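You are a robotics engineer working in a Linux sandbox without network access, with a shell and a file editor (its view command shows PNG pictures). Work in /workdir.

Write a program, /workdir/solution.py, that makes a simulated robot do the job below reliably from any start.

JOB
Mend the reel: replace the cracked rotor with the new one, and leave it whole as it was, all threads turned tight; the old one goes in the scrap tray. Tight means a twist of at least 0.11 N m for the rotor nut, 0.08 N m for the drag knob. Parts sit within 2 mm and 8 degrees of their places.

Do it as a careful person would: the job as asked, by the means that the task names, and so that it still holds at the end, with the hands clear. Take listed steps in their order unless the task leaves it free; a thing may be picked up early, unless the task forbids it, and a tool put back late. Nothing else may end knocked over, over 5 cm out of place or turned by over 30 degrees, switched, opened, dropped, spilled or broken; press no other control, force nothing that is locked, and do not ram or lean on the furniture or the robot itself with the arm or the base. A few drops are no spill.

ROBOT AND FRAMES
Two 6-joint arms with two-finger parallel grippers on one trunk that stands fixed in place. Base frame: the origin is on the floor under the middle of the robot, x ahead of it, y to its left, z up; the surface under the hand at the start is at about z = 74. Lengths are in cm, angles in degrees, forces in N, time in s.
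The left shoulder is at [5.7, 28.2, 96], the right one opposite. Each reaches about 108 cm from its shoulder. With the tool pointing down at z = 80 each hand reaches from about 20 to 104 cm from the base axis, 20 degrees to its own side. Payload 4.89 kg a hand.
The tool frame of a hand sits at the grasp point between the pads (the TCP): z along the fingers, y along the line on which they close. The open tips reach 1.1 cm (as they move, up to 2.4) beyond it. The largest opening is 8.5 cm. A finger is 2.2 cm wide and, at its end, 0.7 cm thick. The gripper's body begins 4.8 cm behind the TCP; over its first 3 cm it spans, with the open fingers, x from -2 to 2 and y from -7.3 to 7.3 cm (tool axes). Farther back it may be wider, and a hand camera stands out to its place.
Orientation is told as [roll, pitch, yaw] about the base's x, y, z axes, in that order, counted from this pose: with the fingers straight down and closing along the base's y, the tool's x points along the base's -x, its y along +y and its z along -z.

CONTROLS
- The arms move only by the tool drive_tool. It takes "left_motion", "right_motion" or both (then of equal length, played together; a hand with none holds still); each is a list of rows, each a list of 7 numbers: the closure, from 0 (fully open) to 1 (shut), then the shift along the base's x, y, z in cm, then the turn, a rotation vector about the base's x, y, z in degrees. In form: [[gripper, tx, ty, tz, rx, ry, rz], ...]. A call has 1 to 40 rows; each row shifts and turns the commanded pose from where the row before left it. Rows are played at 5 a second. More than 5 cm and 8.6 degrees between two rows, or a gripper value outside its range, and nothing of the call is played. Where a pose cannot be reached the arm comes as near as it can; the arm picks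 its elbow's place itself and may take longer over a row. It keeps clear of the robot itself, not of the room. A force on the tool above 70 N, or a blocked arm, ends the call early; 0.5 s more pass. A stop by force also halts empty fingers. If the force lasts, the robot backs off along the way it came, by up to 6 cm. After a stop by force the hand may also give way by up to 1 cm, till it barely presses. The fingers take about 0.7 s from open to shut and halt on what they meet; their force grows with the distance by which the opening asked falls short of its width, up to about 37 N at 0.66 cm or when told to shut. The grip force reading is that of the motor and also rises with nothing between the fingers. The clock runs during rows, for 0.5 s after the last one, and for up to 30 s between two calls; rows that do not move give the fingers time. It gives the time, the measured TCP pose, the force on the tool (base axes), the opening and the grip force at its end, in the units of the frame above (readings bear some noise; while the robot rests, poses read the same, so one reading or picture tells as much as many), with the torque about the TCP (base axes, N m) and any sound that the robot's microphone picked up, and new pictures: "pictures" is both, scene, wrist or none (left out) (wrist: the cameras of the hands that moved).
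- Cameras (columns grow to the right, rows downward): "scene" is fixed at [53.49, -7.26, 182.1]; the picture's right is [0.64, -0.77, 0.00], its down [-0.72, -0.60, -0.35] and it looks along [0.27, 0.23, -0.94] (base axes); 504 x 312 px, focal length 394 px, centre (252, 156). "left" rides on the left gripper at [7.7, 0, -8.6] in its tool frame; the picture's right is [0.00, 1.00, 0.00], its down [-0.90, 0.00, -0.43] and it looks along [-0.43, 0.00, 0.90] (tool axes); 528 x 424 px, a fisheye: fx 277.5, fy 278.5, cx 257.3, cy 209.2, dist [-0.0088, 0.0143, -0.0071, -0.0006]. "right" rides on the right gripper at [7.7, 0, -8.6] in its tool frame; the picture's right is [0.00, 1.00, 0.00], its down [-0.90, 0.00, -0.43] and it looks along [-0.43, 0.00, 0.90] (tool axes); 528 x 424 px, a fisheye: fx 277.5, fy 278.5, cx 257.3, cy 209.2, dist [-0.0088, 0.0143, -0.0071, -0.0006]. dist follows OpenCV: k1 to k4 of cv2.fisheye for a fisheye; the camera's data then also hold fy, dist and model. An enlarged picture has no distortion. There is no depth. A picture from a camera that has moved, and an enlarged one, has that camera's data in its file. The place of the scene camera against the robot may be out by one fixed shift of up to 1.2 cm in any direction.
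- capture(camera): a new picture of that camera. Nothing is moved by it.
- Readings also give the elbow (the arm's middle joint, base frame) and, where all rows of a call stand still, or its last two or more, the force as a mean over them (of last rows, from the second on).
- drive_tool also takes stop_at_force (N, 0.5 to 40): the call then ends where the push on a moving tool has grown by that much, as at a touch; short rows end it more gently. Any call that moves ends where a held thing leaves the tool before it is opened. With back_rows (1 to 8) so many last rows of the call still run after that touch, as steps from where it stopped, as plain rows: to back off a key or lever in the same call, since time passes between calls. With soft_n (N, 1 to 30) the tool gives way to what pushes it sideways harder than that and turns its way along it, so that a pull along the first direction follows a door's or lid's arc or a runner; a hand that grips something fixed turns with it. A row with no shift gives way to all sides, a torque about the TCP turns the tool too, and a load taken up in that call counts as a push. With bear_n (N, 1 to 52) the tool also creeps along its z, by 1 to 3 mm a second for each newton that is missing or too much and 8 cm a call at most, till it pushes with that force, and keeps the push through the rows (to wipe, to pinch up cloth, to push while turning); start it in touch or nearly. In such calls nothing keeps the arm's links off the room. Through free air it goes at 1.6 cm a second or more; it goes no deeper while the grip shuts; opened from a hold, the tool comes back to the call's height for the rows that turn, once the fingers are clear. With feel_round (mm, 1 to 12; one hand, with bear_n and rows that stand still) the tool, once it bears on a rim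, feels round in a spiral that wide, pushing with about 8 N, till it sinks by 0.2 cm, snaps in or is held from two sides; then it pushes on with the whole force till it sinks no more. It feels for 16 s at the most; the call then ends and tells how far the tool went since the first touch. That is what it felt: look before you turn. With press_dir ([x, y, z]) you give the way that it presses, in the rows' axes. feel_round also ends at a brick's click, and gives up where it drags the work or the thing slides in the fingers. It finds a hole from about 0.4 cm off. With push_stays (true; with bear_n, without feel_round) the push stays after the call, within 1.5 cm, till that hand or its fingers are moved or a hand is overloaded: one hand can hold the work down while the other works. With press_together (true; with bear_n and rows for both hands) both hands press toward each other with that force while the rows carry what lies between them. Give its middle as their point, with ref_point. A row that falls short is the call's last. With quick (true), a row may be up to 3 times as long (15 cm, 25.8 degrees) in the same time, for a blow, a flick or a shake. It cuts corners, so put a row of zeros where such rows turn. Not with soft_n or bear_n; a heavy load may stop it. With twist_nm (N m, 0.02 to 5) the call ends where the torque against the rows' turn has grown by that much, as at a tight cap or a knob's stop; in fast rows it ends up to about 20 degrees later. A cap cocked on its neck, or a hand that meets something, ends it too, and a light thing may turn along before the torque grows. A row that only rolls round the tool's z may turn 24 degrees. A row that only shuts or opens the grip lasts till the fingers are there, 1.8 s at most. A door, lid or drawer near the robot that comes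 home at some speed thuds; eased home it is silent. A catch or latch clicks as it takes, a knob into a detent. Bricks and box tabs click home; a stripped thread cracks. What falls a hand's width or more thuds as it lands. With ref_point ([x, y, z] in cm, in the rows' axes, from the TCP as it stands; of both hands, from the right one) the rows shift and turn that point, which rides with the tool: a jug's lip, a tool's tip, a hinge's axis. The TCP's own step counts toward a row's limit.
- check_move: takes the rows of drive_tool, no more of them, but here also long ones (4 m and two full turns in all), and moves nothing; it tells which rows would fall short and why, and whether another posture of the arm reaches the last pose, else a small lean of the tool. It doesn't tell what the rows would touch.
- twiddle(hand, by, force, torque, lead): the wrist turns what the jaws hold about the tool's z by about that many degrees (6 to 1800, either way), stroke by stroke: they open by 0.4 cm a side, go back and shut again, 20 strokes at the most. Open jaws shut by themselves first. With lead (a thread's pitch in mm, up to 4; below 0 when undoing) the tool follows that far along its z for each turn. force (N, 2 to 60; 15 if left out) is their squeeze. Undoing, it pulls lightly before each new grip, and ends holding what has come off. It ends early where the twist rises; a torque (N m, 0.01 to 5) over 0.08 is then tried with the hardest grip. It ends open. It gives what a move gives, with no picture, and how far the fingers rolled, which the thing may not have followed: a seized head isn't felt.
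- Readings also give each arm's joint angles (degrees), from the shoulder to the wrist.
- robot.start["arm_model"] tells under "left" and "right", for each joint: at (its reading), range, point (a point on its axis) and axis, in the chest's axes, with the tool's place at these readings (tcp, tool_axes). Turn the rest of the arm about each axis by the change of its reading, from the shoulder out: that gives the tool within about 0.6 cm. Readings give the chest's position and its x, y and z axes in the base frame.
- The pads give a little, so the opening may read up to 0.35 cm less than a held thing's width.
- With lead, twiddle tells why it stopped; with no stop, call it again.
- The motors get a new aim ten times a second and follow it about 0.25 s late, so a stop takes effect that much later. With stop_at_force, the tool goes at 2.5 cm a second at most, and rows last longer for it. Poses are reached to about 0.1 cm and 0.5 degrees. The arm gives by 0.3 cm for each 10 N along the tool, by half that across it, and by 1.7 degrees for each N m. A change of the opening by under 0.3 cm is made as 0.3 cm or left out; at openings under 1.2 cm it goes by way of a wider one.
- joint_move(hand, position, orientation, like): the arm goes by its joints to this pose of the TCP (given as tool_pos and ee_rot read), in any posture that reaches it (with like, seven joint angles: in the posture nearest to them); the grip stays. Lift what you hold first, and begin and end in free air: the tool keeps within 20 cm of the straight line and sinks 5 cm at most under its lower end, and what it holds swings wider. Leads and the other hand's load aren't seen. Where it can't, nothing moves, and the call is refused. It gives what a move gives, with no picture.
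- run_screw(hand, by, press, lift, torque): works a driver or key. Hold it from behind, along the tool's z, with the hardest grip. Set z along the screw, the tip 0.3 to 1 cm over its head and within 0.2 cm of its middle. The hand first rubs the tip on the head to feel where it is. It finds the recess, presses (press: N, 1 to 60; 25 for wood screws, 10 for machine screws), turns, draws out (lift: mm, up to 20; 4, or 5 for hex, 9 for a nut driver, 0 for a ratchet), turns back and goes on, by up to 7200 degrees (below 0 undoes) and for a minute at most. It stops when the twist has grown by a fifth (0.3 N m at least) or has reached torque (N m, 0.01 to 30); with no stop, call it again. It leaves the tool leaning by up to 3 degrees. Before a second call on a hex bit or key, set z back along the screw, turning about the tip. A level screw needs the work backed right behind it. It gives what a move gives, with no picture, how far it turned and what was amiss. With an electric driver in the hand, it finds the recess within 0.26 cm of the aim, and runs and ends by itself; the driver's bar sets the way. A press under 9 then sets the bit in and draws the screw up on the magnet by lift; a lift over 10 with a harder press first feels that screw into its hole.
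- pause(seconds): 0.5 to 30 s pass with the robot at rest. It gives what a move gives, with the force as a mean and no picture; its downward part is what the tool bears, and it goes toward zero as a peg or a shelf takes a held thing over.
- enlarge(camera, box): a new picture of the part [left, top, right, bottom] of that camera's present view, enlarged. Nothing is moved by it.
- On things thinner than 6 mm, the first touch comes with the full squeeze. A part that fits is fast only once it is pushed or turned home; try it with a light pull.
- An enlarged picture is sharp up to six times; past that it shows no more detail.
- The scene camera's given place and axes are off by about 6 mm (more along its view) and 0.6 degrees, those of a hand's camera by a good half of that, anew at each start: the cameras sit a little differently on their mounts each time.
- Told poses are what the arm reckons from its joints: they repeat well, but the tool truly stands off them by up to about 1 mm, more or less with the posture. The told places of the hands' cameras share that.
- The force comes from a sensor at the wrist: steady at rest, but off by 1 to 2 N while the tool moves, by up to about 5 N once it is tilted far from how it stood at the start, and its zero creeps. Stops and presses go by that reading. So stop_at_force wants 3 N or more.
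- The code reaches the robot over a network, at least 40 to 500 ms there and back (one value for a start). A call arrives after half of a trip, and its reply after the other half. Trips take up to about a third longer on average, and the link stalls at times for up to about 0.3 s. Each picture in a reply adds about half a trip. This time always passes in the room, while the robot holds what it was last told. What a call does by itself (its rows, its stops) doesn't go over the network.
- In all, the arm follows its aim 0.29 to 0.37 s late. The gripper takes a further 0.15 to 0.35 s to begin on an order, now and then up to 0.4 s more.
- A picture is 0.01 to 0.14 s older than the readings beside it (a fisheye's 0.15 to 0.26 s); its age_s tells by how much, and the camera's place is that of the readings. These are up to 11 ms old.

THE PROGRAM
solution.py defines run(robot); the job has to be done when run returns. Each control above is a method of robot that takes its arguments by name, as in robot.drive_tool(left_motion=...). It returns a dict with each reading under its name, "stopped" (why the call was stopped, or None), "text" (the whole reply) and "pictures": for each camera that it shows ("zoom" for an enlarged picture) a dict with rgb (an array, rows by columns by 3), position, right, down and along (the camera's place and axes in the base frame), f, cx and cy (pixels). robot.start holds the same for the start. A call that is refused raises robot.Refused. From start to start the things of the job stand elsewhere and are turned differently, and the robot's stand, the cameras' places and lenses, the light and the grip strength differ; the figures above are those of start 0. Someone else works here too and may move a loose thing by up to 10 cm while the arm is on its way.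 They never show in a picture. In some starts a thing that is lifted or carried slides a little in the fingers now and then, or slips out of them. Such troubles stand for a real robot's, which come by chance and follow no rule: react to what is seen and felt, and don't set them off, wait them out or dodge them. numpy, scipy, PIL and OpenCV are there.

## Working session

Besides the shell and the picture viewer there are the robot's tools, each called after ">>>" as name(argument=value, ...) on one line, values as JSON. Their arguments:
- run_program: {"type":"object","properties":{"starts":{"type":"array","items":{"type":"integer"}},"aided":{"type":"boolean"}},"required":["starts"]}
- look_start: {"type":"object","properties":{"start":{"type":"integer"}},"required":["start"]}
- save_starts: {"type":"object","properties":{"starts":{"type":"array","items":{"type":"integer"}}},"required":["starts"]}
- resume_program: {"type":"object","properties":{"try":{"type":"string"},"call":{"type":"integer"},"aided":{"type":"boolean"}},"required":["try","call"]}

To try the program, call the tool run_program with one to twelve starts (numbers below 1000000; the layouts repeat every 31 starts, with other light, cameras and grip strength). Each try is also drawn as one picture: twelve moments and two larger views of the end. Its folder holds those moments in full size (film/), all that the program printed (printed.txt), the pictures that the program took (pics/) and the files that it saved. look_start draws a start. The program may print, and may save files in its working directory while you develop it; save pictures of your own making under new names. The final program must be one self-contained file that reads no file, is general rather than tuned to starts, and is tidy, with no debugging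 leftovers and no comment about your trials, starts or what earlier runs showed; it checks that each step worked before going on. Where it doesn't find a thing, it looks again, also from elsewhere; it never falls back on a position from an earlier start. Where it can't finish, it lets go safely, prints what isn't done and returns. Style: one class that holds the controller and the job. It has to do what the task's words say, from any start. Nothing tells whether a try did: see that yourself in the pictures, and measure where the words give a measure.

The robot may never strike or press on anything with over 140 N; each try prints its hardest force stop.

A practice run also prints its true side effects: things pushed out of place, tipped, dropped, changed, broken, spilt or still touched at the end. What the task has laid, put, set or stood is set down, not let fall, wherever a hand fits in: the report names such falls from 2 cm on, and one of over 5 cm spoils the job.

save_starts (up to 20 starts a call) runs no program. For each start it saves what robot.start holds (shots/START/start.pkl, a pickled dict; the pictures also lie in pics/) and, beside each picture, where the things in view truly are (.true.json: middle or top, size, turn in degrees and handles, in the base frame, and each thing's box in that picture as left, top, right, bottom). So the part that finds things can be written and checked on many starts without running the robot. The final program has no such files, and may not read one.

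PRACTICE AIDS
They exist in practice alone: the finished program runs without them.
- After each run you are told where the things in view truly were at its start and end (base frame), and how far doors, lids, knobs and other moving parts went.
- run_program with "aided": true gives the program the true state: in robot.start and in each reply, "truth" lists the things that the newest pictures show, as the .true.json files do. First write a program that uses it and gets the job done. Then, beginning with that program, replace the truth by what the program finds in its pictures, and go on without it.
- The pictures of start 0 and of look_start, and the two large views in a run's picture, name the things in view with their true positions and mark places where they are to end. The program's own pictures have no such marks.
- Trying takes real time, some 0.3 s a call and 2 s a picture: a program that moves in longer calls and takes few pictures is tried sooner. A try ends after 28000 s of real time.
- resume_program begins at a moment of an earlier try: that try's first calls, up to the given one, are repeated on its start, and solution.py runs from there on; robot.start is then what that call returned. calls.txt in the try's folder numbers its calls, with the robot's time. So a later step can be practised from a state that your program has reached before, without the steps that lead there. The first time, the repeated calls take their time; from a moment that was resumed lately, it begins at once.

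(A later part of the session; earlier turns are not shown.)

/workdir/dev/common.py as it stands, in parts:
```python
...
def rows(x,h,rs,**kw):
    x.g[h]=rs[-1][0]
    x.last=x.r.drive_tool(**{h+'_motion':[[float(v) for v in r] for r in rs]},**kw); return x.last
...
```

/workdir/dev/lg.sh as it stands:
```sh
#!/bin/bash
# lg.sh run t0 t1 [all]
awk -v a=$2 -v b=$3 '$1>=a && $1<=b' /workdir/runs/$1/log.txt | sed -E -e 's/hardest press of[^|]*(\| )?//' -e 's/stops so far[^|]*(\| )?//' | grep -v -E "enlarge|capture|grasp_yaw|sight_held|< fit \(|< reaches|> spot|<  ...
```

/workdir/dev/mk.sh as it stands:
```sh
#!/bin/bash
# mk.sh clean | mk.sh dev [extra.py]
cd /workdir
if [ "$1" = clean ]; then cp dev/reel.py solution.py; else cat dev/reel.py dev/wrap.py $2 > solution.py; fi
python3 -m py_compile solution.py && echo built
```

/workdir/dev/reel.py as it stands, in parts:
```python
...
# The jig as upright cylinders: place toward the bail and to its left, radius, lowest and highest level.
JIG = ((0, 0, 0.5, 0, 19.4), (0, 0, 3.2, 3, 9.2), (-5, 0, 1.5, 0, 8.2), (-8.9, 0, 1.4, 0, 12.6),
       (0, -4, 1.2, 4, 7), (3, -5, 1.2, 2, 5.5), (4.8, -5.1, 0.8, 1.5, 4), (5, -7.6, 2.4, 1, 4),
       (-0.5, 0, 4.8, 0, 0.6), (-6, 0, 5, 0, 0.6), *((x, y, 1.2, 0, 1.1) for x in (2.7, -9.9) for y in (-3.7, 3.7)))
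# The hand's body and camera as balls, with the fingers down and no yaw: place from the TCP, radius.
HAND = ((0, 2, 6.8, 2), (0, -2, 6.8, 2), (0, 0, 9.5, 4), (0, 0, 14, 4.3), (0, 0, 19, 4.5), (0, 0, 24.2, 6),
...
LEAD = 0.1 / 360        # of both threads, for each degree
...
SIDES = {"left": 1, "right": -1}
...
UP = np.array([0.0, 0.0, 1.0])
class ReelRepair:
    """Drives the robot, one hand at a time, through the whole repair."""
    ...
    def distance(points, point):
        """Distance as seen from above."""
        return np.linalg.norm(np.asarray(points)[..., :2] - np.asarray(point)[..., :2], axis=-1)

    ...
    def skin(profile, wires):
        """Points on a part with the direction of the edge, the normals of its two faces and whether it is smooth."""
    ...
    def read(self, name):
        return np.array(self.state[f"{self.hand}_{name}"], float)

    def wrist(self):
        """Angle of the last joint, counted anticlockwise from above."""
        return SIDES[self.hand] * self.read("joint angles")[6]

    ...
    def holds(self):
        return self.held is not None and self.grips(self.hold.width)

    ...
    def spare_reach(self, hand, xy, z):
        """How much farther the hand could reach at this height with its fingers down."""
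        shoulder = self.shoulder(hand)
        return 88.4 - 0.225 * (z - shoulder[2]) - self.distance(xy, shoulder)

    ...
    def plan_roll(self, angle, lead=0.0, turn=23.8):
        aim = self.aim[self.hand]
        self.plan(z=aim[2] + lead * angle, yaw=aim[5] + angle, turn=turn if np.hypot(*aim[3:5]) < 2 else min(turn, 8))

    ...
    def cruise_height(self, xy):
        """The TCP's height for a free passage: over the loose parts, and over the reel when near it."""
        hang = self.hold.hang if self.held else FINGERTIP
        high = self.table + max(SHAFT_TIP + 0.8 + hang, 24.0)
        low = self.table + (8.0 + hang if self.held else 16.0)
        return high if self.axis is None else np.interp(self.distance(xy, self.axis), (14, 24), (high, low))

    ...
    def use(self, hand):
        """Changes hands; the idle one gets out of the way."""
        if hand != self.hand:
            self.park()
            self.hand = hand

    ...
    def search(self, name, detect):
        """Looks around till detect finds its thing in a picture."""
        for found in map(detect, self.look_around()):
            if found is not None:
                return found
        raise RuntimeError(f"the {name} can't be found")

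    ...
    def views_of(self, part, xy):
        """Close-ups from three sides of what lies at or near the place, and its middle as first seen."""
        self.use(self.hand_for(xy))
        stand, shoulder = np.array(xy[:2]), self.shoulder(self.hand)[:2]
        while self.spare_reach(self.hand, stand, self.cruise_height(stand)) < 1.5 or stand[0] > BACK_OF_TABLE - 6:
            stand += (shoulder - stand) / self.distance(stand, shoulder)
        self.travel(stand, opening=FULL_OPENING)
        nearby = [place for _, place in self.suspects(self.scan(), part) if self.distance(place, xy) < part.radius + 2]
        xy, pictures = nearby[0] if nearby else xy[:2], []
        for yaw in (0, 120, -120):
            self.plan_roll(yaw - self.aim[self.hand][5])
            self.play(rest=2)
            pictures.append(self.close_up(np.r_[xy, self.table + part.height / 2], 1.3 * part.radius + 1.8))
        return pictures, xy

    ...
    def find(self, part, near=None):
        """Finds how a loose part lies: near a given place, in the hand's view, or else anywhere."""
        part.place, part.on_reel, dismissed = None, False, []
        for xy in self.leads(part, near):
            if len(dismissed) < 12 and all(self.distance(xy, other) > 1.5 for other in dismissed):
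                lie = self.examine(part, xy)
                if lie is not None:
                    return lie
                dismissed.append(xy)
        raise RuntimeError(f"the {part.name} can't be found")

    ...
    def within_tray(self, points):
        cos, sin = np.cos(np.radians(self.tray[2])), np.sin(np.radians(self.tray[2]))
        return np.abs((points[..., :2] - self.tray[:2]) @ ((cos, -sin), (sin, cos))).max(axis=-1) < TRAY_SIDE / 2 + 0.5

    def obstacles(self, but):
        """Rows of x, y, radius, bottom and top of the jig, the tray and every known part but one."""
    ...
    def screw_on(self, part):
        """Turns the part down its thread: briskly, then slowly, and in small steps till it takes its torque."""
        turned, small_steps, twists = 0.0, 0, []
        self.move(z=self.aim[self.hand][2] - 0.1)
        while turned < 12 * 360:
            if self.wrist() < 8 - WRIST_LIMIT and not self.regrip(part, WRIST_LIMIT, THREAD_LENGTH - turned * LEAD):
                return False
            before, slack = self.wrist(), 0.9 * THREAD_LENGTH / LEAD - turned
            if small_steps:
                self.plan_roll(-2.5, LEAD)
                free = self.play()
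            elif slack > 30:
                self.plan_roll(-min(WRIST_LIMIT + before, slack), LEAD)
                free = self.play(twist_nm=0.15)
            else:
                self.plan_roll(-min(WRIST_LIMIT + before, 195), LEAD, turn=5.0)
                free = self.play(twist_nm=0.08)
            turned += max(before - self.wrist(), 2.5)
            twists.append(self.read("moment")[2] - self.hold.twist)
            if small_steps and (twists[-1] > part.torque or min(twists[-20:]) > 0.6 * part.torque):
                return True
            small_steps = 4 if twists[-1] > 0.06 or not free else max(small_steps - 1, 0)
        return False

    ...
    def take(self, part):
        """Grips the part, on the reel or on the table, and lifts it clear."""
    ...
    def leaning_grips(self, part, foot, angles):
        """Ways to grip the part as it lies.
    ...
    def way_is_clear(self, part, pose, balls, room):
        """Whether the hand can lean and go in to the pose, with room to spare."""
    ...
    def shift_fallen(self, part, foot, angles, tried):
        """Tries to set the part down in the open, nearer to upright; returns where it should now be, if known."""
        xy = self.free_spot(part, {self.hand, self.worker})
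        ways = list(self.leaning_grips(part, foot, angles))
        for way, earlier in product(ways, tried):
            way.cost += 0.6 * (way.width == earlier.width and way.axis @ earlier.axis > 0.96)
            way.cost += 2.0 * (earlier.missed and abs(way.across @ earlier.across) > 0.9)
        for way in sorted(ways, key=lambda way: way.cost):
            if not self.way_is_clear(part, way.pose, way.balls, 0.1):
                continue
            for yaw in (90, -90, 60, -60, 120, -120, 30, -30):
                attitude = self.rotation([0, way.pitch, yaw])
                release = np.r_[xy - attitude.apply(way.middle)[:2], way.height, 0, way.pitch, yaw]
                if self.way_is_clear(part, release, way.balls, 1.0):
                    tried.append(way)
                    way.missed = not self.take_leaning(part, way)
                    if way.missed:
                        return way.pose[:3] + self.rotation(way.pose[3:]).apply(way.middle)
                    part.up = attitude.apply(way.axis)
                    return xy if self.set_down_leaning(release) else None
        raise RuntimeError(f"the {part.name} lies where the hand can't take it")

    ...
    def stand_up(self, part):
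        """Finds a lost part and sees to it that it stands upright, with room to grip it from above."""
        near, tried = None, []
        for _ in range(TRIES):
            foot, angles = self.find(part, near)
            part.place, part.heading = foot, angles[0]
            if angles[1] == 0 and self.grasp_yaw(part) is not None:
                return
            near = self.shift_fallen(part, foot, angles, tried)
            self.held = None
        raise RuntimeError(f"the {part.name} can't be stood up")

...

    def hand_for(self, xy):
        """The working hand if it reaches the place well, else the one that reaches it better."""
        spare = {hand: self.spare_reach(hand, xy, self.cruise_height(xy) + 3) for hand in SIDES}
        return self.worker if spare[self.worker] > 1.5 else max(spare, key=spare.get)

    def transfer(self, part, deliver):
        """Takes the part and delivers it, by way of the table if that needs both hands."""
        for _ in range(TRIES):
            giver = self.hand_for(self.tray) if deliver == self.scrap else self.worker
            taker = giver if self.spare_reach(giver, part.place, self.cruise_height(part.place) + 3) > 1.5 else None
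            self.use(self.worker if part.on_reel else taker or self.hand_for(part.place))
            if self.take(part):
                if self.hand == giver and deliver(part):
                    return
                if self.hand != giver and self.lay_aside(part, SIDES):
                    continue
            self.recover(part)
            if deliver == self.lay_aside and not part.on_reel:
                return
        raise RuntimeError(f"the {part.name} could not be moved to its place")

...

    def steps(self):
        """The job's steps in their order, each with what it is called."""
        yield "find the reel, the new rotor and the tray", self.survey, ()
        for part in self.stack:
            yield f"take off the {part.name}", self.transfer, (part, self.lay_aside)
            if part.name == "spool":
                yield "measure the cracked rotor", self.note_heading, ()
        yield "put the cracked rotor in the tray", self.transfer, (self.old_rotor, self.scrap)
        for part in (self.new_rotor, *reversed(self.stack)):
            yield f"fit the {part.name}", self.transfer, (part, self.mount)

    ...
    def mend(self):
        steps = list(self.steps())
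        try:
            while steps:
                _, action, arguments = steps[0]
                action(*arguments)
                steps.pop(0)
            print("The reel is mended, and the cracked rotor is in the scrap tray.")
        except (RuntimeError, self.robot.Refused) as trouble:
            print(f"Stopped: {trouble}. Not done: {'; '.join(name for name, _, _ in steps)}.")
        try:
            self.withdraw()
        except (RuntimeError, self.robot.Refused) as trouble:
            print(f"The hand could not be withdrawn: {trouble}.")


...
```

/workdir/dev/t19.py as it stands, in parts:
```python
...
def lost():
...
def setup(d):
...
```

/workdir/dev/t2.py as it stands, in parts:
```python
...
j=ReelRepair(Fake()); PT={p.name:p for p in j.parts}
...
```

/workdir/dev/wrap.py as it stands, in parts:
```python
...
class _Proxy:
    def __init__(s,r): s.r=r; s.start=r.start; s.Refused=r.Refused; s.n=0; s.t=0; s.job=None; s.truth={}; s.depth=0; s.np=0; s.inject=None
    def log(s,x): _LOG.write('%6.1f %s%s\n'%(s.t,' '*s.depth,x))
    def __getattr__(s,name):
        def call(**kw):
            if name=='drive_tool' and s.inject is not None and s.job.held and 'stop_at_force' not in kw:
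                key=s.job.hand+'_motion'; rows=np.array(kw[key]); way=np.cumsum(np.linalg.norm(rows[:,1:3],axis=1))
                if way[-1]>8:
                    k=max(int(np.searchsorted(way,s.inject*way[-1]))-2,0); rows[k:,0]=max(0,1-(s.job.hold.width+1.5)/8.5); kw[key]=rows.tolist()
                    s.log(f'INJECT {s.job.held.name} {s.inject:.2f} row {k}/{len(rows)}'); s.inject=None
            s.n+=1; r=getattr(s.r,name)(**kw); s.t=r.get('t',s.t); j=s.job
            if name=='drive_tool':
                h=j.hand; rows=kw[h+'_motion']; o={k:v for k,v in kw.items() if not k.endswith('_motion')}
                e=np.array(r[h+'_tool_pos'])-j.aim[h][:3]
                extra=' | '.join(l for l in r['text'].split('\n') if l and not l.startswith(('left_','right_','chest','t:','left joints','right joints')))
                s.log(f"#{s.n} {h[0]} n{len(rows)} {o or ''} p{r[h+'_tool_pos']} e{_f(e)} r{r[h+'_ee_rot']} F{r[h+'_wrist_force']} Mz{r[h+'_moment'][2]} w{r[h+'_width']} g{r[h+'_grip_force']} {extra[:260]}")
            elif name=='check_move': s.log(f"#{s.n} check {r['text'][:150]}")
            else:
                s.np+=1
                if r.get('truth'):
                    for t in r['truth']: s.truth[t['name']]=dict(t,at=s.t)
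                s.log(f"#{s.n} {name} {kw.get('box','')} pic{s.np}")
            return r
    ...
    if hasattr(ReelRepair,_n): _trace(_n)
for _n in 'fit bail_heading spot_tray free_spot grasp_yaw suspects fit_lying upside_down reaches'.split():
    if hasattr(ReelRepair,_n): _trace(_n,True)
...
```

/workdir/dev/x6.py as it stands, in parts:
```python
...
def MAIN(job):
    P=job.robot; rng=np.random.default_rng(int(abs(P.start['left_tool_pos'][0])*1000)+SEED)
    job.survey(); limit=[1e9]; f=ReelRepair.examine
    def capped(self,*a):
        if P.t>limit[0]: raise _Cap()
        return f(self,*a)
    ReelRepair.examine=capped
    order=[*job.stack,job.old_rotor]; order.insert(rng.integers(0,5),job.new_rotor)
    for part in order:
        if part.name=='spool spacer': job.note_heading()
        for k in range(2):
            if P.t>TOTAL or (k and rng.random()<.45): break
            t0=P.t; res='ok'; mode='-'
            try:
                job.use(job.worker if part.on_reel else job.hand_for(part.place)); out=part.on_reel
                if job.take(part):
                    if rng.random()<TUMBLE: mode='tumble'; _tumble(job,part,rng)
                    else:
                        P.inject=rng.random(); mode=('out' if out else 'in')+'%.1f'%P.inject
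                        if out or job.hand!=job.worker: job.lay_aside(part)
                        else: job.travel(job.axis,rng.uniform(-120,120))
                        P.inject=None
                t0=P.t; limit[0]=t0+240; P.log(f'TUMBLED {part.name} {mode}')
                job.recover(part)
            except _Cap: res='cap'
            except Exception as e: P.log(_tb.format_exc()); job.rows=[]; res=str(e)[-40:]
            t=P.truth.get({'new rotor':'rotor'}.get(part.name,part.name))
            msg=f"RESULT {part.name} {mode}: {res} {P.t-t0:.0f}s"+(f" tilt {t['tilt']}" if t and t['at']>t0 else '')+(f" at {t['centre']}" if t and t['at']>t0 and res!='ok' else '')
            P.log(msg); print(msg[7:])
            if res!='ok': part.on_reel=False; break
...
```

View /workdir/dev/m.png

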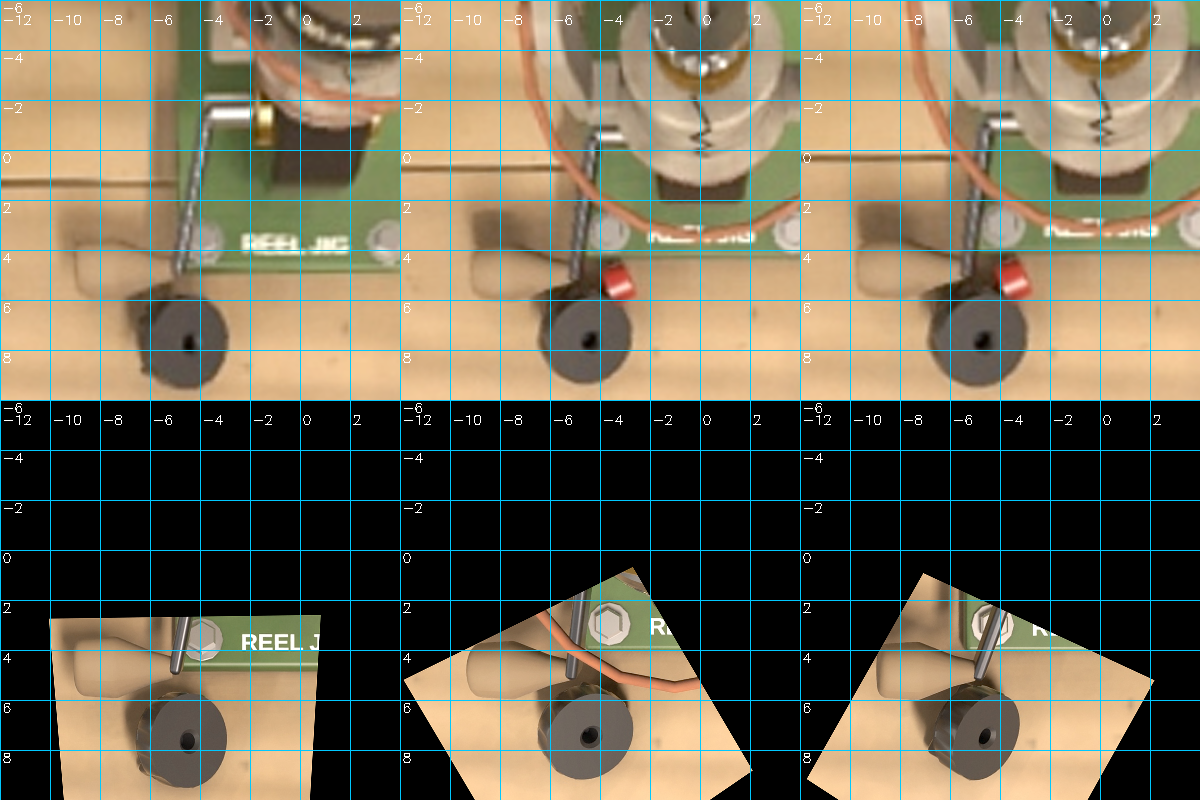

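```bash
cd /workdir/dev; python3 - <<'E'
s=open('reel.py').read()
a=s.index('JIG = (('); b=s.index("# The hand's body and camera as balls")
s=s[:a]+'''SHAFT_AND_POSTS = ((0, 0, 0.5, 0, 19.4), (0, 0, 3.2, 3, 9.2), (-5, 0, 1.5, 0, 8.2), (-8.9, 0, 1.4, 0, 12.6))
CRANK = ((0, -3.9, 1.1, 4.5, 6.7), (1.2, -4.5, 0.8, 3.9, 5.7), (2.4, -4.7, 0.8, 3.1, 4.9), (3.6, -4.9, 0.8, 2.3, 4.1),
         (4.8, -5.2, 0.6, 1.7, 3.2), (4.8, -6.5, 1.0, 1.3, 3.4), (4.8, -8.0, 1.35, 1.1, 3.6))
PLATE = ((-1, 0, 5, 0, 0.6), (-3.6, 0, 5, 0, 0.6), (-6.2, 0, 5, 0, 0.6),
         *((x, y, 1.3, 0, 0.6) for x in (2.8, -10) for y in (-3.8, -2, 2, 3.8)),
         *((x, y, 0.85, 0, 1.1) for x in (2.7, -9.9) for y in (-3.7, 3.7)))
JIG = SHAFT_AND_POSTS + CRANK + PLATE
'''+s[b:]
open('reel.py','w').write(s)
E
cat > t22.py <<'E'
from t19 import *
import time,warnings; warnings.simplefilter('ignore')
from multiprocessing import Pool
cv2.setNumThreads(1)
d=lost()[129]; j.reaches=lambda poses:True
def one(k):
    rng=np.random.default_rng(k); setup(d)
    names=['drag knob','spool','spool spacer','click wheel','rotor nut','new rotor']; p=PT[names[k%6]]
    for i,n in enumerate(names[:5]): PT[n].place=np.r_[j.axis,74+PT[n].seat] if i>k%6 else None
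    PT['new rotor'].place=None
    if k%6==5: PT['cracked rotor'].place=None
    rest=p.rests[rng.integers(len(p.rests))]; a=np.array([rng.uniform(-180,180),*rest]); R=Rotation.from_euler('ZYZ',a,degrees=True)
    pts=R.apply(p.skin.points); th=rng.uniform(60,300); u=np.array([np.cos(np.radians(th)),np.sin(np.radians(th)),0]); O=j.obstacles(p)
    for r in np.arange(18,0,-.1):
        f=np.r_[j.axis,74-pts[:,2].min()]+r*u-R.apply(p.height/2*UP)*(1,1,0); q=f+pts
        if ((j.distance(q[:,None],O)<O[:,2])&(q[:,None,2]>O[:,3])&(q[:,None,2]<O[:,4]))[:,:30].any(): break
    f=f+.2*u; p.place=f
    W=sorted(j.leaning_grips(p,f,a),key=lambda w:w.cost); C=next((w for w in W if j.way_is_clear(p,w.pose,w.balls,.1)),None)
    return p.name[-5:],round(th),round(r,1),a.round().tolist(),C and round(C.cost,1),C and C.width in [b[2] for b in p.belts]
with Pool(2) as pool: R=pool.map(one,range(90))
for r in R:
    if r[4] is None: print(r)
print(sum(r[4] is not None for r in R),'of',len(R),'belts',sum(bool(r[5]) for r in R))
E
time python3 t22.py
```

```text
('rotor', 91, np.float64(7.6), [51.0, 0.0, 0.0], None, None)
('r nut', 118, np.float64(7.1), [134.0, 0.0, 0.0], None, None)
('wheel', 121, np.float64(7.1), [-69.0, 0.0, 0.0], None, None)
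('wheel', 107, np.float64(6.3), [177.0, 0.0, 0.0], None, None)
86 of 90 belts 71
real	6m19.649s
user	11m54.421s
sys	0m0.702s
```

```bash
cd /workdir; for s in 31 32 35 36 37 39 42; do echo -n "$s: "; grep -B9 "< screw_on" runs/015_start$s/log.txt | sed -E -n 's/.* Mz([-0-9.]+) .*/\1/p; s/.*< screw_on.*/|/p' | tr '\n' ' '; echo; done; grep -h -i -E "crack|strip|sound" runs/015_start3*/log.txt | grep -v -i "cracked rotor" | sed -E 's/.*g[0-9.]+ //' | cut -c1-100 | sort | uniq -c | sort -rn | head
```

```text
31: -0.01 -0.17 0.12 0.15 0.16 0.16 0.17 0.23 0.42 | 
32: 0.15 0.15 0.19 0.18 0.22 0.22 0.23 0.21 0.34 | 0.03 -0.06 0.13 0.13 0.16 0.18 0.16 0.19 0.45 | 
35: 0.21 0.2 0.2 0.22 0.18 0.13 0.1 0.2 0.32 | 0.1 0.12 0.13 0.14 0.16 0.16 0.15 0.2 0.46 | 
36: 0.13 0.16 0.15 0.19 0.21 0.22 0.21 0.2 0.31 | -0.07 0.12 0.15 0.15 0.16 0.11 0.16 0.17 0.29 | 
37: 0.13 0.15 0.18 0.17 0.18 0.2 0.18 0.24 0.34 | -0.01 0.03 -0.12 0.12 0.15 0.15 0.15 0.16 0.58 | 
39: -0.09 0.12 0.13 0.17 0.17 0.19 0.2 0.22 0.29 | -0.1 0.09 0.09 0.12 0.14 0.13 0.15 0.14 0.5 | 
42: 0.1 0.13 0.13 0.16 0.16 0.16 0.2 0.17 0.25 | 0.07 0.07 0.08 0.11 0.13 0.12 0.12 0.17 0.31 | 
```

```bash
cd /workdir; awk '/> screw_on \(drag/{f=1} f{print} /< screw_on/{f=0}' runs/015_start31/log.txt | sed -E 's/ +/ /g; s/ e\[[^]]*\]//; s/hardest press.*//; s/stopped in row/stop/' | cut -c1-150 | tail -12
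```

```text
(no output)
```

```bash
cd /workdir; grep -B16 "< screw_on" runs/015_start37/log.txt | tail -17 | sed -E 's/ +/ /g; s/ e\[[^]]*\]//; s/hardest press.*//; s/stopped in row/stop/' | cut -c1-150; cat runs/015_start31/printed.txt | head -3
```

```text
 666.7 #335 l n17 p[81.96, 4.97, 95.2] r[-0.3, 0.0, 148.3] F[1.0, -4.0, 0.1] Mz-0.01 w3.68 g28.8 
 670.5 #336 l n14 {'twist_nm': 0.15} p[81.97, 4.99, 95.11] r[-0.3, -0.1, 178.0] F[0.2, -3.5, 3.6] Mz0.03 w3.68 g28.7 
 676.9 #337 l n17 p[81.94, 5.01, 95.14] r[-0.1, 0.1, 148.4] F[-1.0, -2.6, 2.1] Mz-0.01 w3.68 g29.3 
 680.5 #338 l n14 {'twist_nm': 0.15} p[81.91, 4.98, 95.04] r[-0.1, 0.1, 177.9] F[-0.5, -2.5, 3.7] Mz0.02 w3.68 g28.9 
 685.8 #339 l n17 p[81.93, 4.99, 94.96] r[-0.1, 0.0, 148.3] F[-1.9, -2.6, 1.3] Mz-0.01 w3.68 g28.5 
 690.0 #340 l n13 {'twist_nm': 0.15} p[81.95, 4.98, 94.84] r[-0.2, -0.1, -144.4] F[-3.0, -2.3, 2.6] Mz0.02 w3.68 g28.2 
 692.3 #341 l n8 {'twist_nm': 0.08} p[81.94, 4.98, 94.83] r[-0.2, -0.1, 178.0] F[-2.5, -3.1, 0.7] Mz0.01 w3.68 g29.2 
 698.0 #342 l n17 p[81.93, 4.97, 94.92] r[-0.2, 0.1, 148.3] F[-2.0, -1.8, 0.7] Mz-0.01 w3.68 g29.0 
 711.1 #343 l n40 {'twist_nm': 0.08} p[81.92, 5.01, 94.87] r[-0.5, 0.0, -47.1] F[-1.5, -2.2, 1.5] Mz0.03 w3.68 g30.0 
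 713.8 #344 l n27 {'twist_nm': 0.08} p[81.95, 5.02, 94.85] r[-0.6, -0.1, -88.0] F[-1.2, -0.5, 0.5] Mz-0.12 w3.68 g28.2 stop 9 (left hand): the torque 
 714.7 #345 l n1 p[81.95, 5.02, 94.85] r[-0.6, -0.1, -90.0] F[0.1, 0.6, 0.2] Mz0.12 w3.68 g28.7 
 715.6 #346 l n1 p[81.95, 5.02, 94.85] r[-0.6, -0.1, -92.4] F[0.4, 0.4, 0.9] Mz0.15 w3.68 g28.4 
 716.6 #347 l n1 p[81.95, 5.02, 94.85] r[-0.6, -0.1, -94.8] F[-0.1, 0.6, 1.1] Mz0.15 w3.68 g28.8 
 717.5 #348 l n1 p[81.95, 5.02, 94.84] r[-0.6, -0.1, -97.3] F[-0.6, -0.2, 0.7] Mz0.15 w3.68 g28.7 
 718.4 #349 l n1 p[81.95, 5.02, 94.84] r[-0.6, -0.1, -100.0] F[-0.2, 0.7, 0.7] Mz0.16 w3.68 g28.7 
 719.4 #350 l n1 p[81.95, 5.04, 94.84] r[-0.5, -0.1, -101.8] F[-0.5, 0.2, 0.4] Mz0.58 w3.68 g28.4 
 719.4 < screw_on -> True 
Stopped: the click wheel could not be moved to its place. Not done: fit the click wheel; fit the spool spacer; fit the spool; fit the drag knob.
sim time 627.8 calls 325
```

```bash
cd /workdir/dev; python3 - <<'E'
s=open('reel.py').read()
def rep(a,b):
    global s
    assert s.count(a)==1,(a,s.count(a)); s=s.replace(a,b)
rep("self.plan_roll(-2.5, LEAD)","self.plan_roll(-1.6, LEAD)")
rep("turned += max(before - self.wrist(), 2.5)","turned += max(before - self.wrist(), 1.6)")
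rep('''    def hand_for(self, xy):
        """The working hand if it reaches the place well, else the one that reaches it better."""
        spare = {hand: self.spare_reach(hand, xy, self.cruise_height(xy) + 3) for hand in SIDES}
        return self.worker if spare[self.worker] > 1.5 else max(spare, key=spare.get)
''','''    def hand_for(self, xy, preferred):
        """The preferred hand if it reaches the place well, else the one that reaches it better."""
        spare = {hand: self.spare_reach(hand, xy, self.cruise_height(xy) + 3) for hand in SIDES}
        return preferred if spare[preferred] > 1.5 else max(spare, key=spare.get)
''')
rep('''            giver = self.hand_for(self.tray) if deliver == self.scrap else self.worker
            taker = giver if self.spare_reach(giver, part.place, self.cruise_height(part.place) + 3) > 1.5 else None
            self.use(self.worker if part.on_reel else taker or self.hand_for(part.place))
''','''            giver = self.hand_for(self.tray, self.worker) if deliver == self.scrap else self.worker
            self.use(self.worker if part.on_reel else self.hand_for(part.place, giver))
''')
rep("self.use(self.hand_for(xy))","self.use(self.hand_for(xy, self.worker))")
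rep('''raise RuntimeError(f"the {part.name} can't be found")''','''raise LookupError(f"the {part.name} can't be found")''')
rep('''raise RuntimeError(f"the {name} can't be found")''','''raise LookupError(f"the {name} can't be found")''')
rep('''raise RuntimeError(f"the {part.name} lies where''','''raise LookupError(f"the {part.name} lies where''')
rep('''raise RuntimeError(f"the {part.name} can't be stood up")''','''raise LookupError(f"the {part.name} can't be stood up")''')
rep('''    def steps(self):
''','''    def discard(self):
        """Scraps the cracked rotor; if it gets out of reach on the way, that doesn't hold up the repair."""
        try:
            self.transfer(self.old_rotor, self.scrap)
        except LookupError as trouble:
            if self.old_rotor.place is None or not self.within_tray(self.old_rotor.place):
                print(f"Not done: put the cracked rotor in the tray; {trouble}.")

    def steps(self):
''')
rep('''self.transfer, (self.old_rotor, self.scrap)
        for part''','''self.discard, ()
        for part''')
rep('''print("The reel is mended, and the cracked rotor is in the scrap tray.")
        except (RuntimeError,''','''print("The reel is mended.")
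        except (LookupError, RuntimeError,''')
open('reel.py','w').write(s)
w=open('wrap.py').read()
w=w.replace("            s.n+=1; r=getattr","""            if name=='drive_tool' and s.slip is not None and s.job.held and s.job.holds():
                key=s.job.hand+'_motion'; rows=np.array(kw[key]); k=max(int((s.slip-s.t)*5),0)
                if k<len(rows)-3 and not kw.get('twist_nm') and not kw.get('bear_n'):
                    rows[k:,0]=max(0,1-(s.job.hold.width+1.2)/8.5); kw[key]=rows.tolist(); s.slip=None; s.slips+=1
                    s.log(f'INJECT {s.job.held.name} row {k}/{len(rows)}')
            s.n+=1; r=getattr""")
w=w.replace("s.inject=None\n    def log","s.inject=None; s.slip=None; s.slips=0\n    def log")
w=w.replace("fit_lying upside_down reaches","fit_lying upside_down reaches stands_out")
open('wrap.py','w').write(w)
x=open('x6.py').read().replace("job.hand_for(part.place)","job.hand_for(part.place,job.worker)"); open('x6.py','w').write(x)
E
cat > x7.py <<'E'
def MAIN(job):
    P=job.robot; rng=np.random.default_rng(int(abs(P.start['left_tool_pos'][0])*1000)+SEED); take=ReelRepair.take; lg=ReelRepair.let_go; so=ReelRepair.screw_on
    def t(self,part):
        r=take(self,part); P.slip=P.t+rng.uniform(0,7) if r and P.slips<MOST and rng.random()<RATE and P.t<1100 else None
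        return r
    def l(self,part): P.slip=None; return lg(self,part)
    def s(self,part): P.slip=None; return so(self,part)
    ReelRepair.take,ReelRepair.let_go,ReelRepair.screw_on=t,l,s
    f=ReelRepair.examine
    def capped(self,*a):
        if P.t>CAP: raise RuntimeError('cap')
        return f(self,*a)
    ReelRepair.examine=capped
    job.mend(); print('injected',P.slips)
SEED,RATE,MOST,CAP=1,0.2,3,1400
E
cp reel.py bak/reel_019.py; ./mk.sh dev dev/x7.py; cat t13.py | head -50
```

```text
built
from t8 import *
import copy,warnings
class Bot:
    class Refused(Exception): pass
    def __init__(s,d):
        s.start=j.robot.start; s.st=copy.deepcopy({k:v for k,v in s.start.items() if k!='pictures'}); s.d=d; s.k=0; s.rows=0; s.yaw={'left':0,'right':0}; s.checks=0
    def check_move(s,**kw): s.checks+=1; return dict(text='ok')
    def capture(s,camera): return dict(pictures={camera:s.d['wide'][1]})
    def enlarge(s,camera,box): s.k+=1; return dict(pictures={'zoom':s.d['views'][(0,3,4)[s.k%3]]})
    def drive_tool(s,**kw):
        h=j.hand; rows=np.array(kw[h+'_motion']); s.rows+=len(rows)
        assert (rows[:,0]>=0).all() and (rows[:,0]<=1).all() and np.linalg.norm(rows[:,1:4],axis=1).max()<=5
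        R=j.rotation(s.st[h+'_ee_rot']); p=np.array(s.st[h+'_tool_pos'])
        for r in rows:
            ax=R.apply(UP); a=np.linalg.norm(r[4:]); assert a<=8.6 or (a<=24 and abs(r[4:]@ax)/a>.999),(r,ax)
            R=Rotation.from_rotvec(r[4:],degrees=True)*R; p=p+r[1:4]; s.yaw[h]+=r[4:]@ax
        s.st[h+'_ee_rot']=R.as_euler('xyz',degrees=True).tolist(); s.st[h+'_tool_pos']=p.tolist()
        s.st[h+'_joint angles'][6]=SIDES[h]*s.yaw[h]
        s.st[h+'_width']=max(8.5*(1-rows[-1,0]),s.w); s.st['stopped']=None
        return copy.deepcopy(s.st)
D=samples()
tl=ReelRepair.take_leaning
def tl2(self,part,way): self.robot.w=way.width-.1; return tl(self,part,way)
ReelRepair.take_leaning=tl2
for i in map(int,sys.argv[1:]):
    d=D[i]; setup(d); b=Bot(d); b.w=0; j.robot=b; j.state=b.st; h=j.hand; j.rows=[]
    for j.hand in SIDES: j.aim[j.hand]=j.pose()
    j.hand=h; p=PT[d['name']]; j.held=None
    try:
        foot,ang=j.find(p); p.place=foot; r=j.shift_fallen(p,foot,ang,[])
        print(i,p.name,foot.round(1),ang.round(),d['truth']['centre'],r,b.rows,b.checks,j.pose().round(1))
    except RuntimeError as e: print(i,e)
```

```bash
cd /workdir/dev; timeout 550 python3 -W ignore t13.py 0 2 5 9 2>&1 | tail
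```

```text
0 spool [68.1 12.2 76.7] [-177.   90.    3.] [64.9, 12.1, 76.8] [55.5  18.25] 172 2 [55.5 23.2 90.   0.   0.  90. ]
2 spool [64.1 15.5 76.9] [-170.   91.    4.] [61.0, 14.9, 76.8] [64.25  4.75] 165 2 [64.2  9.  94.2  0.  -0.  90. ]
5 click wheel [66.1  6.4 75. ] [ 30. 180.   0.] [66.0, 6.2, 74.4] [59.5  4. ] 170 2 [59.5 -1.  90.6  0.  -0.  90. ]
9 drag knob [52.6 10.  76.2] [-130.  142.   94.] [52.2, 9.4, 75.2] [59.  3.] 164 2 [59.   9.1 90.5 -0.   0.  90. ]
```

>>> run_program(starts=[105,106,107,108,109,110,111,112,93,96,98,100], aided=true)

```text
start 105: the program ran to its end; ended at 837 s after 376 calls; force stops 0; side effects: none; picture: runs/019_start105/film.png
truly, at the start (base frame, cm): rotor middle [71.3, 0.8, 77.1], turned 110.0 degrees; spool middle [82.0, 5.0, 89.2], turned -90.0 degrees; drag knob middle [82.0, 5.0, 93.7], turned -90.0 degrees; cracked rotor middle [80.7, 5.0, 86.3], turned -90.0 degrees; scrap top [73.0, -21.4, 74.4], turned -125.0 degrees
truly, at the end (base frame, cm): rotor middle [80.8, 5.0, 86.3], turned -90.0 degrees; spool middle [82.0, 5.0, 89.2], turned -90.0 degrees; drag knob middle [82.0, 5.0, 93.7], turned -178.0 degrees; cracked rotor middle [73.2, -21.5, 77.5], turned 0.0 degrees; scrap top [73.0, -21.4, 74.4], turned -125.0 degrees
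The reel is mended.
injected 1
sim time 836.8 calls 376

start 106: the program ran to its end; ended at 1108 s after 558 calls; force stops 0; side effects: none; picture: runs/019_start106/film.png
truly, at the start (base frame, cm): rotor middle [79.6, 26.1, 77.1], turned -8.0 degrees; spool middle [82.0, 15.0, 89.2], turned -90.0 degrees; drag knob middle [82.0, 15.0, 93.7], turned -90.0 degrees; cracked rotor middle [80.7, 15.0, 86.3], turned -90.0 degrees; scrap top [85.4, -18.1, 74.4], turned -87.0 degrees
truly, at the end (base frame, cm): rotor middle [80.7, 15.0, 86.3], turned -92.0 degrees; spool middle [82.0, 15.0, 89.2], turned -90.0 degrees; drag knob middle [82.0, 15.0, 93.7], turned -99.0 degrees; cracked rotor middle [85.4, -18.0, 77.5], turned -178.0 degrees; scrap top [85.4, -18.1, 74.4], turned -87.0 degrees
The reel is mended.
injected 3
sim time 1108.0 calls 558

start 107: the program ran to its end; ended at 690 s after 283 calls; force stops 0; side effects: rl spool on the floor; picture: runs/019_start107/film.png
truly, at the start (base frame, cm): rotor middle [80.8, 17.2, 77.1], turned -148.0 degrees; spool middle [82.0, -5.0, 89.2], turned -90.0 degrees; drag knob middle [82.0, -5.0, 93.7], turned -90.0 degrees; cracked rotor middle [80.7, -5.0, 86.3], turned -90.0 degrees; scrap top [75.1, -35.7, 74.4], turned -76.0 degrees
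truly, at the end (base frame, cm): rotor middle [80.8, 17.2, 77.1], turned -148.0 degrees; click wheel middle [82.0, -5.0, 89.0], turned -90.0 degrees; spool spacer middle [82.0, -5.0, 90.0], turned -90.0 degrees; rotor nut middle [82.0, -5.0, 87.7], turned -90.0 degrees; drag knob middle [62.0, -5.3, 75.2], turned 4.0 degrees; cracked rotor middle [80.7, -5.0, 86.3], turned -90.0 degrees; scrap top [75.1, -35.7, 74.4], turned -76.0 degrees
Stopped: the spool can't be stood up. Not done: take off the spool; measure the cracked rotor; take off the spool spacer; take off the click wheel; take off the rotor nut; put the cracked rotor in the tray; fit the new rotor; fit the rotor nut; fit the click wheel; fit the spool spacer; fit the spool; fit the drag knob.
injected 1
sim time 689.7 calls 283

start 108: the program ran to its end; ended at 1316 s after 586 calls; force stops 0; side effects: none; picture: runs/019_start108/film.png
truly, at the start (base frame, cm): rotor middle [81.1, 32.7, 77.1], turned -46.0 degrees; spool middle [82.0, 5.0, 89.2], turned -90.0 degrees; drag knob middle [82.0, 5.0, 93.7], turned -90.0 degrees; cracked rotor middle [80.7, 5.0, 86.3], turned -90.0 degrees; scrap top [72.2, -15.9, 74.4], turned -123.0 degrees; scrap tray middle [72.2, -15.9, 75.5], turned -123.0 degrees
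truly, at the end (base frame, cm): rotor middle [80.7, 5.0, 86.3], turned -90.0 degrees; click wheel middle [60.4, -4.4, 75.2], turned -30.0 degrees; spool spacer middle [56.0, 10.2, 74.5], turned 90.0 degrees; spool middle [63.4, 18.8, 77.1], turned -90.0 degrees; rotor nut middle [82.0, 5.0, 87.7], turned -171.0 degrees; drag knob middle [62.0, 4.9, 75.2], turned 38.0 degrees; cracked rotor middle [72.2, -15.9, 77.5], turned 0.0 degrees; scrap top [72.2, -15.9, 74.4], turned -123.0 degrees
Stopped: the click wheel can't be found. Not done: fit the click wheel; fit the spool spacer; fit the spool; fit the drag knob.
injected 3
sim time 1315.6 calls 586

start 109: the program ran to its end; ended at 730 s after 370 calls; force stops 0; side effects: none; picture: runs/019_start109/film.png
truly, at the start (base frame, cm): rotor middle [76.6, 23.1, 77.1], turned -87.0 degrees; spool middle [82.0, 5.0, 89.2], turned -90.0 degrees; drag knob middle [82.0, 5.0, 93.7], turned -90.0 degrees; cracked rotor middle [80.7, 5.0, 86.3], turned -90.0 degrees; scrap top [85.4, -24.1, 74.4], turned -71.0 degrees
truly, at the end (base frame, cm): rotor middle [80.8, 4.9, 86.3], turned -89.0 degrees; spool middle [82.0, 4.9, 89.2], turned -90.0 degrees; drag knob middle [82.0, 5.0, 93.7], turned -170.0 degrees; cracked rotor middle [85.4, -24.2, 77.5], turned 0.0 degrees; scrap top [85.4, -24.1, 74.4], turned -71.0 degrees
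The reel is mended.
injected 0
sim time 729.5 calls 370

start 110: the program ran to its end; ended at 737 s after 363 calls; force stops 0; side effects: none; picture: runs/019_start110/film.png
truly, at the start (base frame, cm): rotor middle [77.0, 31.6, 77.1], turned -142.0 degrees; spool middle [82.0, 5.0, 89.2], turned -90.0 degrees; drag knob middle [82.0, 5.0, 93.7], turned -90.0 degrees; cracked rotor middle [80.7, 5.0, 86.3], turned -90.0 degrees; scrap top [73.3, -25.1, 74.4], turned -76.0 degrees
truly, at the end (base frame, cm): rotor middle [80.7, 4.9, 86.3], turned -89.0 degrees; spool middle [82.0, 4.9, 89.2], turned -90.0 degrees; drag knob middle [82.0, 5.0, 93.7], turned -164.0 degrees; cracked rotor middle [73.2, -25.3, 77.5], turned 0.0 degrees; scrap top [73.3, -25.1, 74.4], turned -76.0 degrees
The reel is mended.
injected 0
sim time 736.5 calls 363

start 111: the program ran to its end; ended at 800 s after 390 calls; force stops 0; side effects: none; picture: runs/019_start111/film.png
truly, at the start (base frame, cm): rotor middle [85.9, 21.8, 77.1], turned -82.0 degrees; spool middle [82.0, 10.0, 89.2], turned -90.0 degrees; drag knob middle [82.0, 10.0, 93.7], turned -90.0 degrees; cracked rotor middle [80.7, 10.0, 86.3], turned -90.0 degrees; scrap top [75.0, -14.7, 74.4], turned -87.0 degrees
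truly, at the end (base frame, cm): rotor middle [80.7, 10.0, 86.3], turned -90.0 degrees; spool middle [82.0, 10.0, 89.2], turned -90.0 degrees; drag knob middle [82.0, 10.0, 93.7], turned -176.0 degrees; cracked rotor middle [75.0, -14.7, 77.5], turned 2.0 degrees; scrap top [75.0, -14.7, 74.4], turned -87.0 degrees
The reel is mended.
injected 1
sim time 799.4 calls 390

start 112: the program ran to its end; ended at 901 s after 461 calls; force stops 0; side effects: none; picture: runs/019_start112/film.png
truly, at the start (base frame, cm): rotor middle [84.0, 19.2, 77.1], turned -98.0 degrees; spool middle [82.0, 5.0, 89.2], turned -90.0 degrees; drag knob middle [82.0, 5.0, 93.7], turned -90.0 degrees; cracked rotor middle [80.7, 5.0, 86.3], turned -90.0 degrees; scrap top [71.8, -18.3, 74.4], turned -117.0 degrees
truly, at the end (base frame, cm): rotor middle [80.8, 4.5, 86.3], turned -70.0 degrees; spool middle [82.0, 5.0, 89.2], turned -90.0 degrees; drag knob middle [82.0, 5.0, 93.7], turned 42.0 degrees; cracked rotor middle [72.0, -18.6, 77.5], turned 0.0 degrees; scrap top [71.8, -18.3, 74.4], turned -117.0 degrees
The reel is mended.
injected 3
sim time 900.7 calls 461

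start 93: the program ran to its end; ended at 797 s after 392 calls; force stops 0; side effects: none; picture: runs/019_start93/film.png
truly, at the start (base frame, cm): rotor middle [88.2, 21.9, 77.1], turned 13.0 degrees; spool middle [82.0, 15.0, 89.2], turned -90.0 degrees; drag knob middle [82.0, 15.0, 93.7], turned -90.0 degrees; cracked rotor middle [80.7, 15.0, 86.3], turned -90.0 degrees; scrap top [89.0, -13.4, 74.4], turned -119.0 degrees
truly, at the end (base frame, cm): rotor middle [80.8, 15.0, 86.3], turned -90.0 degrees; spool middle [82.1, 14.9, 89.2], turned -91.0 degrees; drag knob middle [82.0, 15.0, 93.7], turned -179.0 degrees; cracked rotor middle [89.0, -13.5, 77.5], turned -178.0 degrees; scrap top [89.0, -13.4, 74.4], turned -119.0 degrees
The reel is mended.
injected 2
sim time 797.2 calls 392

start 96: the program ran to its end; ended at 900 s after 462 calls; force stops 0; side effects: none; picture: runs/019_start96/film.png
truly, at the start (base frame, cm): rotor middle [85.1, 26.4, 77.1], turned 82.0 degrees; spool middle [82.0, -5.0, 89.2], turned -90.0 degrees; drag knob middle [82.0, -5.0, 93.7], turned -90.0 degrees; cracked rotor middle [80.7, -5.0, 86.3], turned -90.0 degrees; scrap top [83.1, -25.9, 74.4], turned -114.0 degrees
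truly, at the end (base frame, cm): rotor middle [80.7, -5.0, 86.3], turned -90.0 degrees; click wheel middle [82.0, -5.0, 89.0], turned -90.0 degrees; spool middle [82.0, -5.0, 89.2], turned -90.0 degrees; drag knob middle [82.0, -5.0, 93.7], turned 141.0 degrees; cracked rotor middle [83.0, -26.0, 77.5], turned 0.0 degrees; scrap top [83.1, -25.9, 74.4], turned -114.0 degrees
The reel is mended.
injected 3
sim time 900.3 calls 462

start 98: the program ran to its end; ended at 641 s after 305 calls; force stops 0; side effects: none; picture: runs/019_start98/film.png
truly, at the start (base frame, cm): rotor middle [86.2, 30.5, 77.1], turned -24.0 degrees; spool middle [82.0, -5.0, 89.2], turned -90.0 degrees; drag knob middle [82.0, -5.0, 93.7], turned -90.0 degrees; cracked rotor middle [80.7, -5.0, 86.3], turned -90.0 degrees; scrap top [64.0, -24.7, 74.4], turned -114.0 degrees; scrap tray middle [64.0, -24.7, 75.5], turned -114.0 degrees
truly, at the end (base frame, cm): rotor middle [80.7, -5.0, 86.3], turned -92.0 degrees; click wheel middle [54.0, 4.2, 74.4], turned -90.0 degrees; spool spacer middle [62.8, 3.3, 74.5], turned -90.0 degrees; spool middle [57.7, -5.5, 77.1], turned -90.0 degrees; rotor nut middle [49.0, -11.5, 74.5], turned 3.0 degrees; drag knob middle [68.8, -4.1, 75.2], turned 28.0 degrees; cracked rotor middle [64.0, -24.7, 77.5], turned -178.0 degrees; scrap top [64.0, -24.7, 74.4], turned -114.0 degrees; scrap tray middle [64.0, -24.7, 75.5], turned -114.0 degrees
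Stopped: the new rotor could not be moved to its place. Not done: fit the new rotor; fit the rotor nut; fit the click wheel; fit the spool spacer; fit the spool; fit the drag knob.
injected 3
sim time 640.9 calls 305

start 100: the program ran to its end; ended at 599 s after 296 calls; force stops 0; side effects: none; picture: runs/019_start100/film.png
truly, at the start (base frame, cm): rotor middle [77.4, 12.7, 77.1], turned -19.0 degrees; spool middle [82.0, -5.0, 89.2], turned -90.0 degrees; drag knob middle [82.0, -5.0, 93.7], turned -90.0 degrees; cracked rotor middle [80.7, -5.0, 86.3], turned -90.0 degrees; scrap top [66.4, -26.7, 74.4], turned -56.0 degrees
truly, at the end (base frame, cm): rotor middle [80.7, -5.1, 86.3], turned -90.0 degrees; click wheel middle [63.5, 4.5, 74.4], turned -90.0 degrees; spool spacer middle [55.3, 1.3, 74.5], turned -90.0 degrees; spool middle [52.3, -10.5, 77.1], turned -90.0 degrees; rotor nut middle [47.1, -1.2, 74.5], turned 3.0 degrees; drag knob middle [62.0, -5.0, 75.2], turned 3.0 degrees; cracked rotor middle [66.6, -27.1, 77.5], turned 0.0 degrees; scrap top [66.4, -26.7, 74.4], turned -56.0 degrees; scrap tray middle [66.4, -26.7, 75.5], turned -56.0 degrees
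Stopped: the new rotor could not be moved to its place. Not done: fit the new rotor; fit the rotor nut; fit the click wheel; fit the spool spacer; fit the spool; fit the drag knob.
injected 3
sim time 599.4 calls 296
```

```bash
cd /workdir; for s in 98 100; do echo == $s; grep -E "INJECT|held thing left" runs/019_start$s/log.txt | sed -E 's/ +/ /g; s/ e\[.*stopped in/ stop/' | cut -c1-90;  done; t=$(grep "> transfer (new rotor" runs/019_start100/log.txt | awk '{print int($1)}'); N=45 W=150 dev/lg.sh 019_start100 $((t+40)) $((t+130)) | grep -v -E "^ *[0-9.]+ > "
```

```text
== 98
 127.6 INJECT drag knob row 4/9
 479.8 INJECT new rotor row 0/16
 584.6 INJECT new rotor row 0/23
== 100
 156.4 INJECT spool row 9/16
 438.7 INJECT new rotor row 0/17
 528.7 INJECT new rotor row 0/23
 411.7 #172 l n16 sf4.0 p[54.49,13.97,79.68] e[-0.01,-0.03,0.8] r[0.3,0.2,0.4] F[0.4,0.2,0.3] w4.2 g36.1 stop 16  FORCE
 414.9 < set_down -> True 
 414.9 < lay_aside -> True 
 422.9 < bail_heading ([54.52,14.04,73.98]) -> -90.00 T rotor [54.5,14.0] z74.0 hd270.0 tilt0 T cracked rotor [66.6,-25.8] z74.4 hd270.0 tilt0
 427.6 < approach -> True 
 435.3 < bail_heading ([54.58,13.94,73.98],-90.00,14) -> -90.50 T rotor [54.5,13.9] z74.0 hd270.0 tilt0 T cracked rotor [66.6,-25.8] z74.4 hd270.0 til
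 437.5 < take -> True {offset=[-0.02,0.03,5.61],width=4.20,hang=5.60,force=0.70,turn=-90.80}
 438.7 INJECT new rotor row 0/17
 442.9 #191 r n17 p[82.07,-5.09,99.71] e[0.07,-0.08,-0.07] r[-0.2,0.0,-88.9] F[-0.7,0.7,-0.2] w5.39 g0.2 heard: thud
 444.6 < has_slid -> True 
 444.6 < mount -> False 
 451.0 < find_on_shaft -> False 
 451.0 < suspects (new rotor) -> ((0.29,[92.25,-21.75]),(0.27,[91.75,-33.0]),(0.26,[92.5,-14.25])) 
 457.2 < suspects (new rotor) -> ((0.32,[91.25,-33.25]),(0.27,[91.5,-25.75]),(0.24,[92.0,-18.25])) 
 461.6 < suspects (new rotor) -> ((0.71,[55.25,16.25]),(0.20,[65.75,-25.25]),(0.17,[61.5,-5.25])) 
 470.8 < fit_lying ((pic,pic),new rotor,[61.5,-5.25]) -> ([62.56,-5.59,74.38],tilt9,-0.10) 
 470.8 < stands_out (new rotor,[62.56,-5.59,74.38],tilt9) -> 0.18 
 470.8 < stands_out (new rotor,[62.56,-5.59,74.38],tilt9) -> 0.18 
 470.8 < stands_out (new rotor,[62.56,-5.59,74.38],tilt9) -> 0.04 
 470.8 < examine -> None T [55.3,15.9,77.1] tilt0 yaw-19.0 at470.8
 481.7 < suspects (new rotor) -> ((1.02,[55.5,17.0]),(0.20,[92.0,-13.5]),(0.19,[91.5,-21.0])) 
 486.2 < suspects (new rotor) -> ((0.96,[55.75,17.25]),(0.17,[52.0,-7.5]),(0.16,[60.75,-3.25])) 
```

```bash
cd /workdir; for s in 98 100; do echo == $s; awk '/> transfer \(new rotor/{f=1} f' runs/019_start$s/log.txt | grep -E "< (take|approach|mount|lay_aside|recover|has_slid|slide_on|seated|find_on_shaft|stand_up|calibrate) |INJECT" | sed -E 's/ +/ /g; s/\{.*//; s/ -> /=/; s/< //' | cut -c1-40 | tr '\n' ';' | cut -c1-1500; echo; done
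```

```text
== 98
 395.1 calibrate=[86.72, 31.66, 74.0] [-; 400.0 approach=False ; 400.0 take=False ; 418.0 stand_up=None ; 418.0 recover=None ; 431.6 approach=True ; 441.7 take=True ; 454.0 lay_aside=True ; 468.1 approach=True ; 478.4 take=True ; 479.8 INJECT new rotor row 0/16; 485.8 has_slid=True ; 485.8 mount=False ; 492.8 find_on_shaft=False ; 513.1 stand_up=None ; 513.1 recover=None ; 528.0 approach=True ; 538.6 take=True ; 550.9 lay_aside=True ; 564.2 approach=True ; 575.2 take=True ; 581.7 has_slid=False ; 584.6 INJECT new rotor row 0/23; 590.4 slide_on=False ; 590.4 mount=False ; 596.8 find_on_shaft=True ; 596.8 recover=None ; 604.2 take=False ; 607.9 find_on_shaft=True ; 607.9 recover=None ; 615.4 take=False ; 619.1 find_on_shaft=True ; 619.1 recover=None ; 630.8 take=False ; 635.0 find_on_shaft=True ; 635.0 recover=None ;

== 100
 387.8 calibrate=[77.75, 13.89, 74.0] [0; 392.6 approach=True ; 402.5 take=True ; 414.9 lay_aside=True ; 427.6 approach=True ; 437.5 take=True ; 438.7 INJECT new rotor row 0/17; 444.6 has_slid=True ; 444.6 mount=False ; 451.0 find_on_shaft=False ; 495.5 stand_up=None ; 495.5 recover=None ; 509.9 approach=True ; 519.8 take=True ; 526.1 has_slid=False ; 528.7 INJECT new rotor row 0/23; 534.5 slide_on=False ; 534.5 mount=False ; 540.4 find_on_shaft=True ; 540.4 recover=None ; 547.2 take=False ; 551.1 find_on_shaft=True ; 551.1 recover=None ; 557.8 take=False ; 561.6 find_on_shaft=True ; 561.6 recover=None ; 568.2 take=False ; 572.0 find_on_shaft=True ; 572.0 recover=None ; 579.0 take=False ; 582.9 find_on_shaft=True ; 582.9 recover=None ; 589.9 take=False ; 593.7 find_on_shaft=True ; 593.7 recover=None ;
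```

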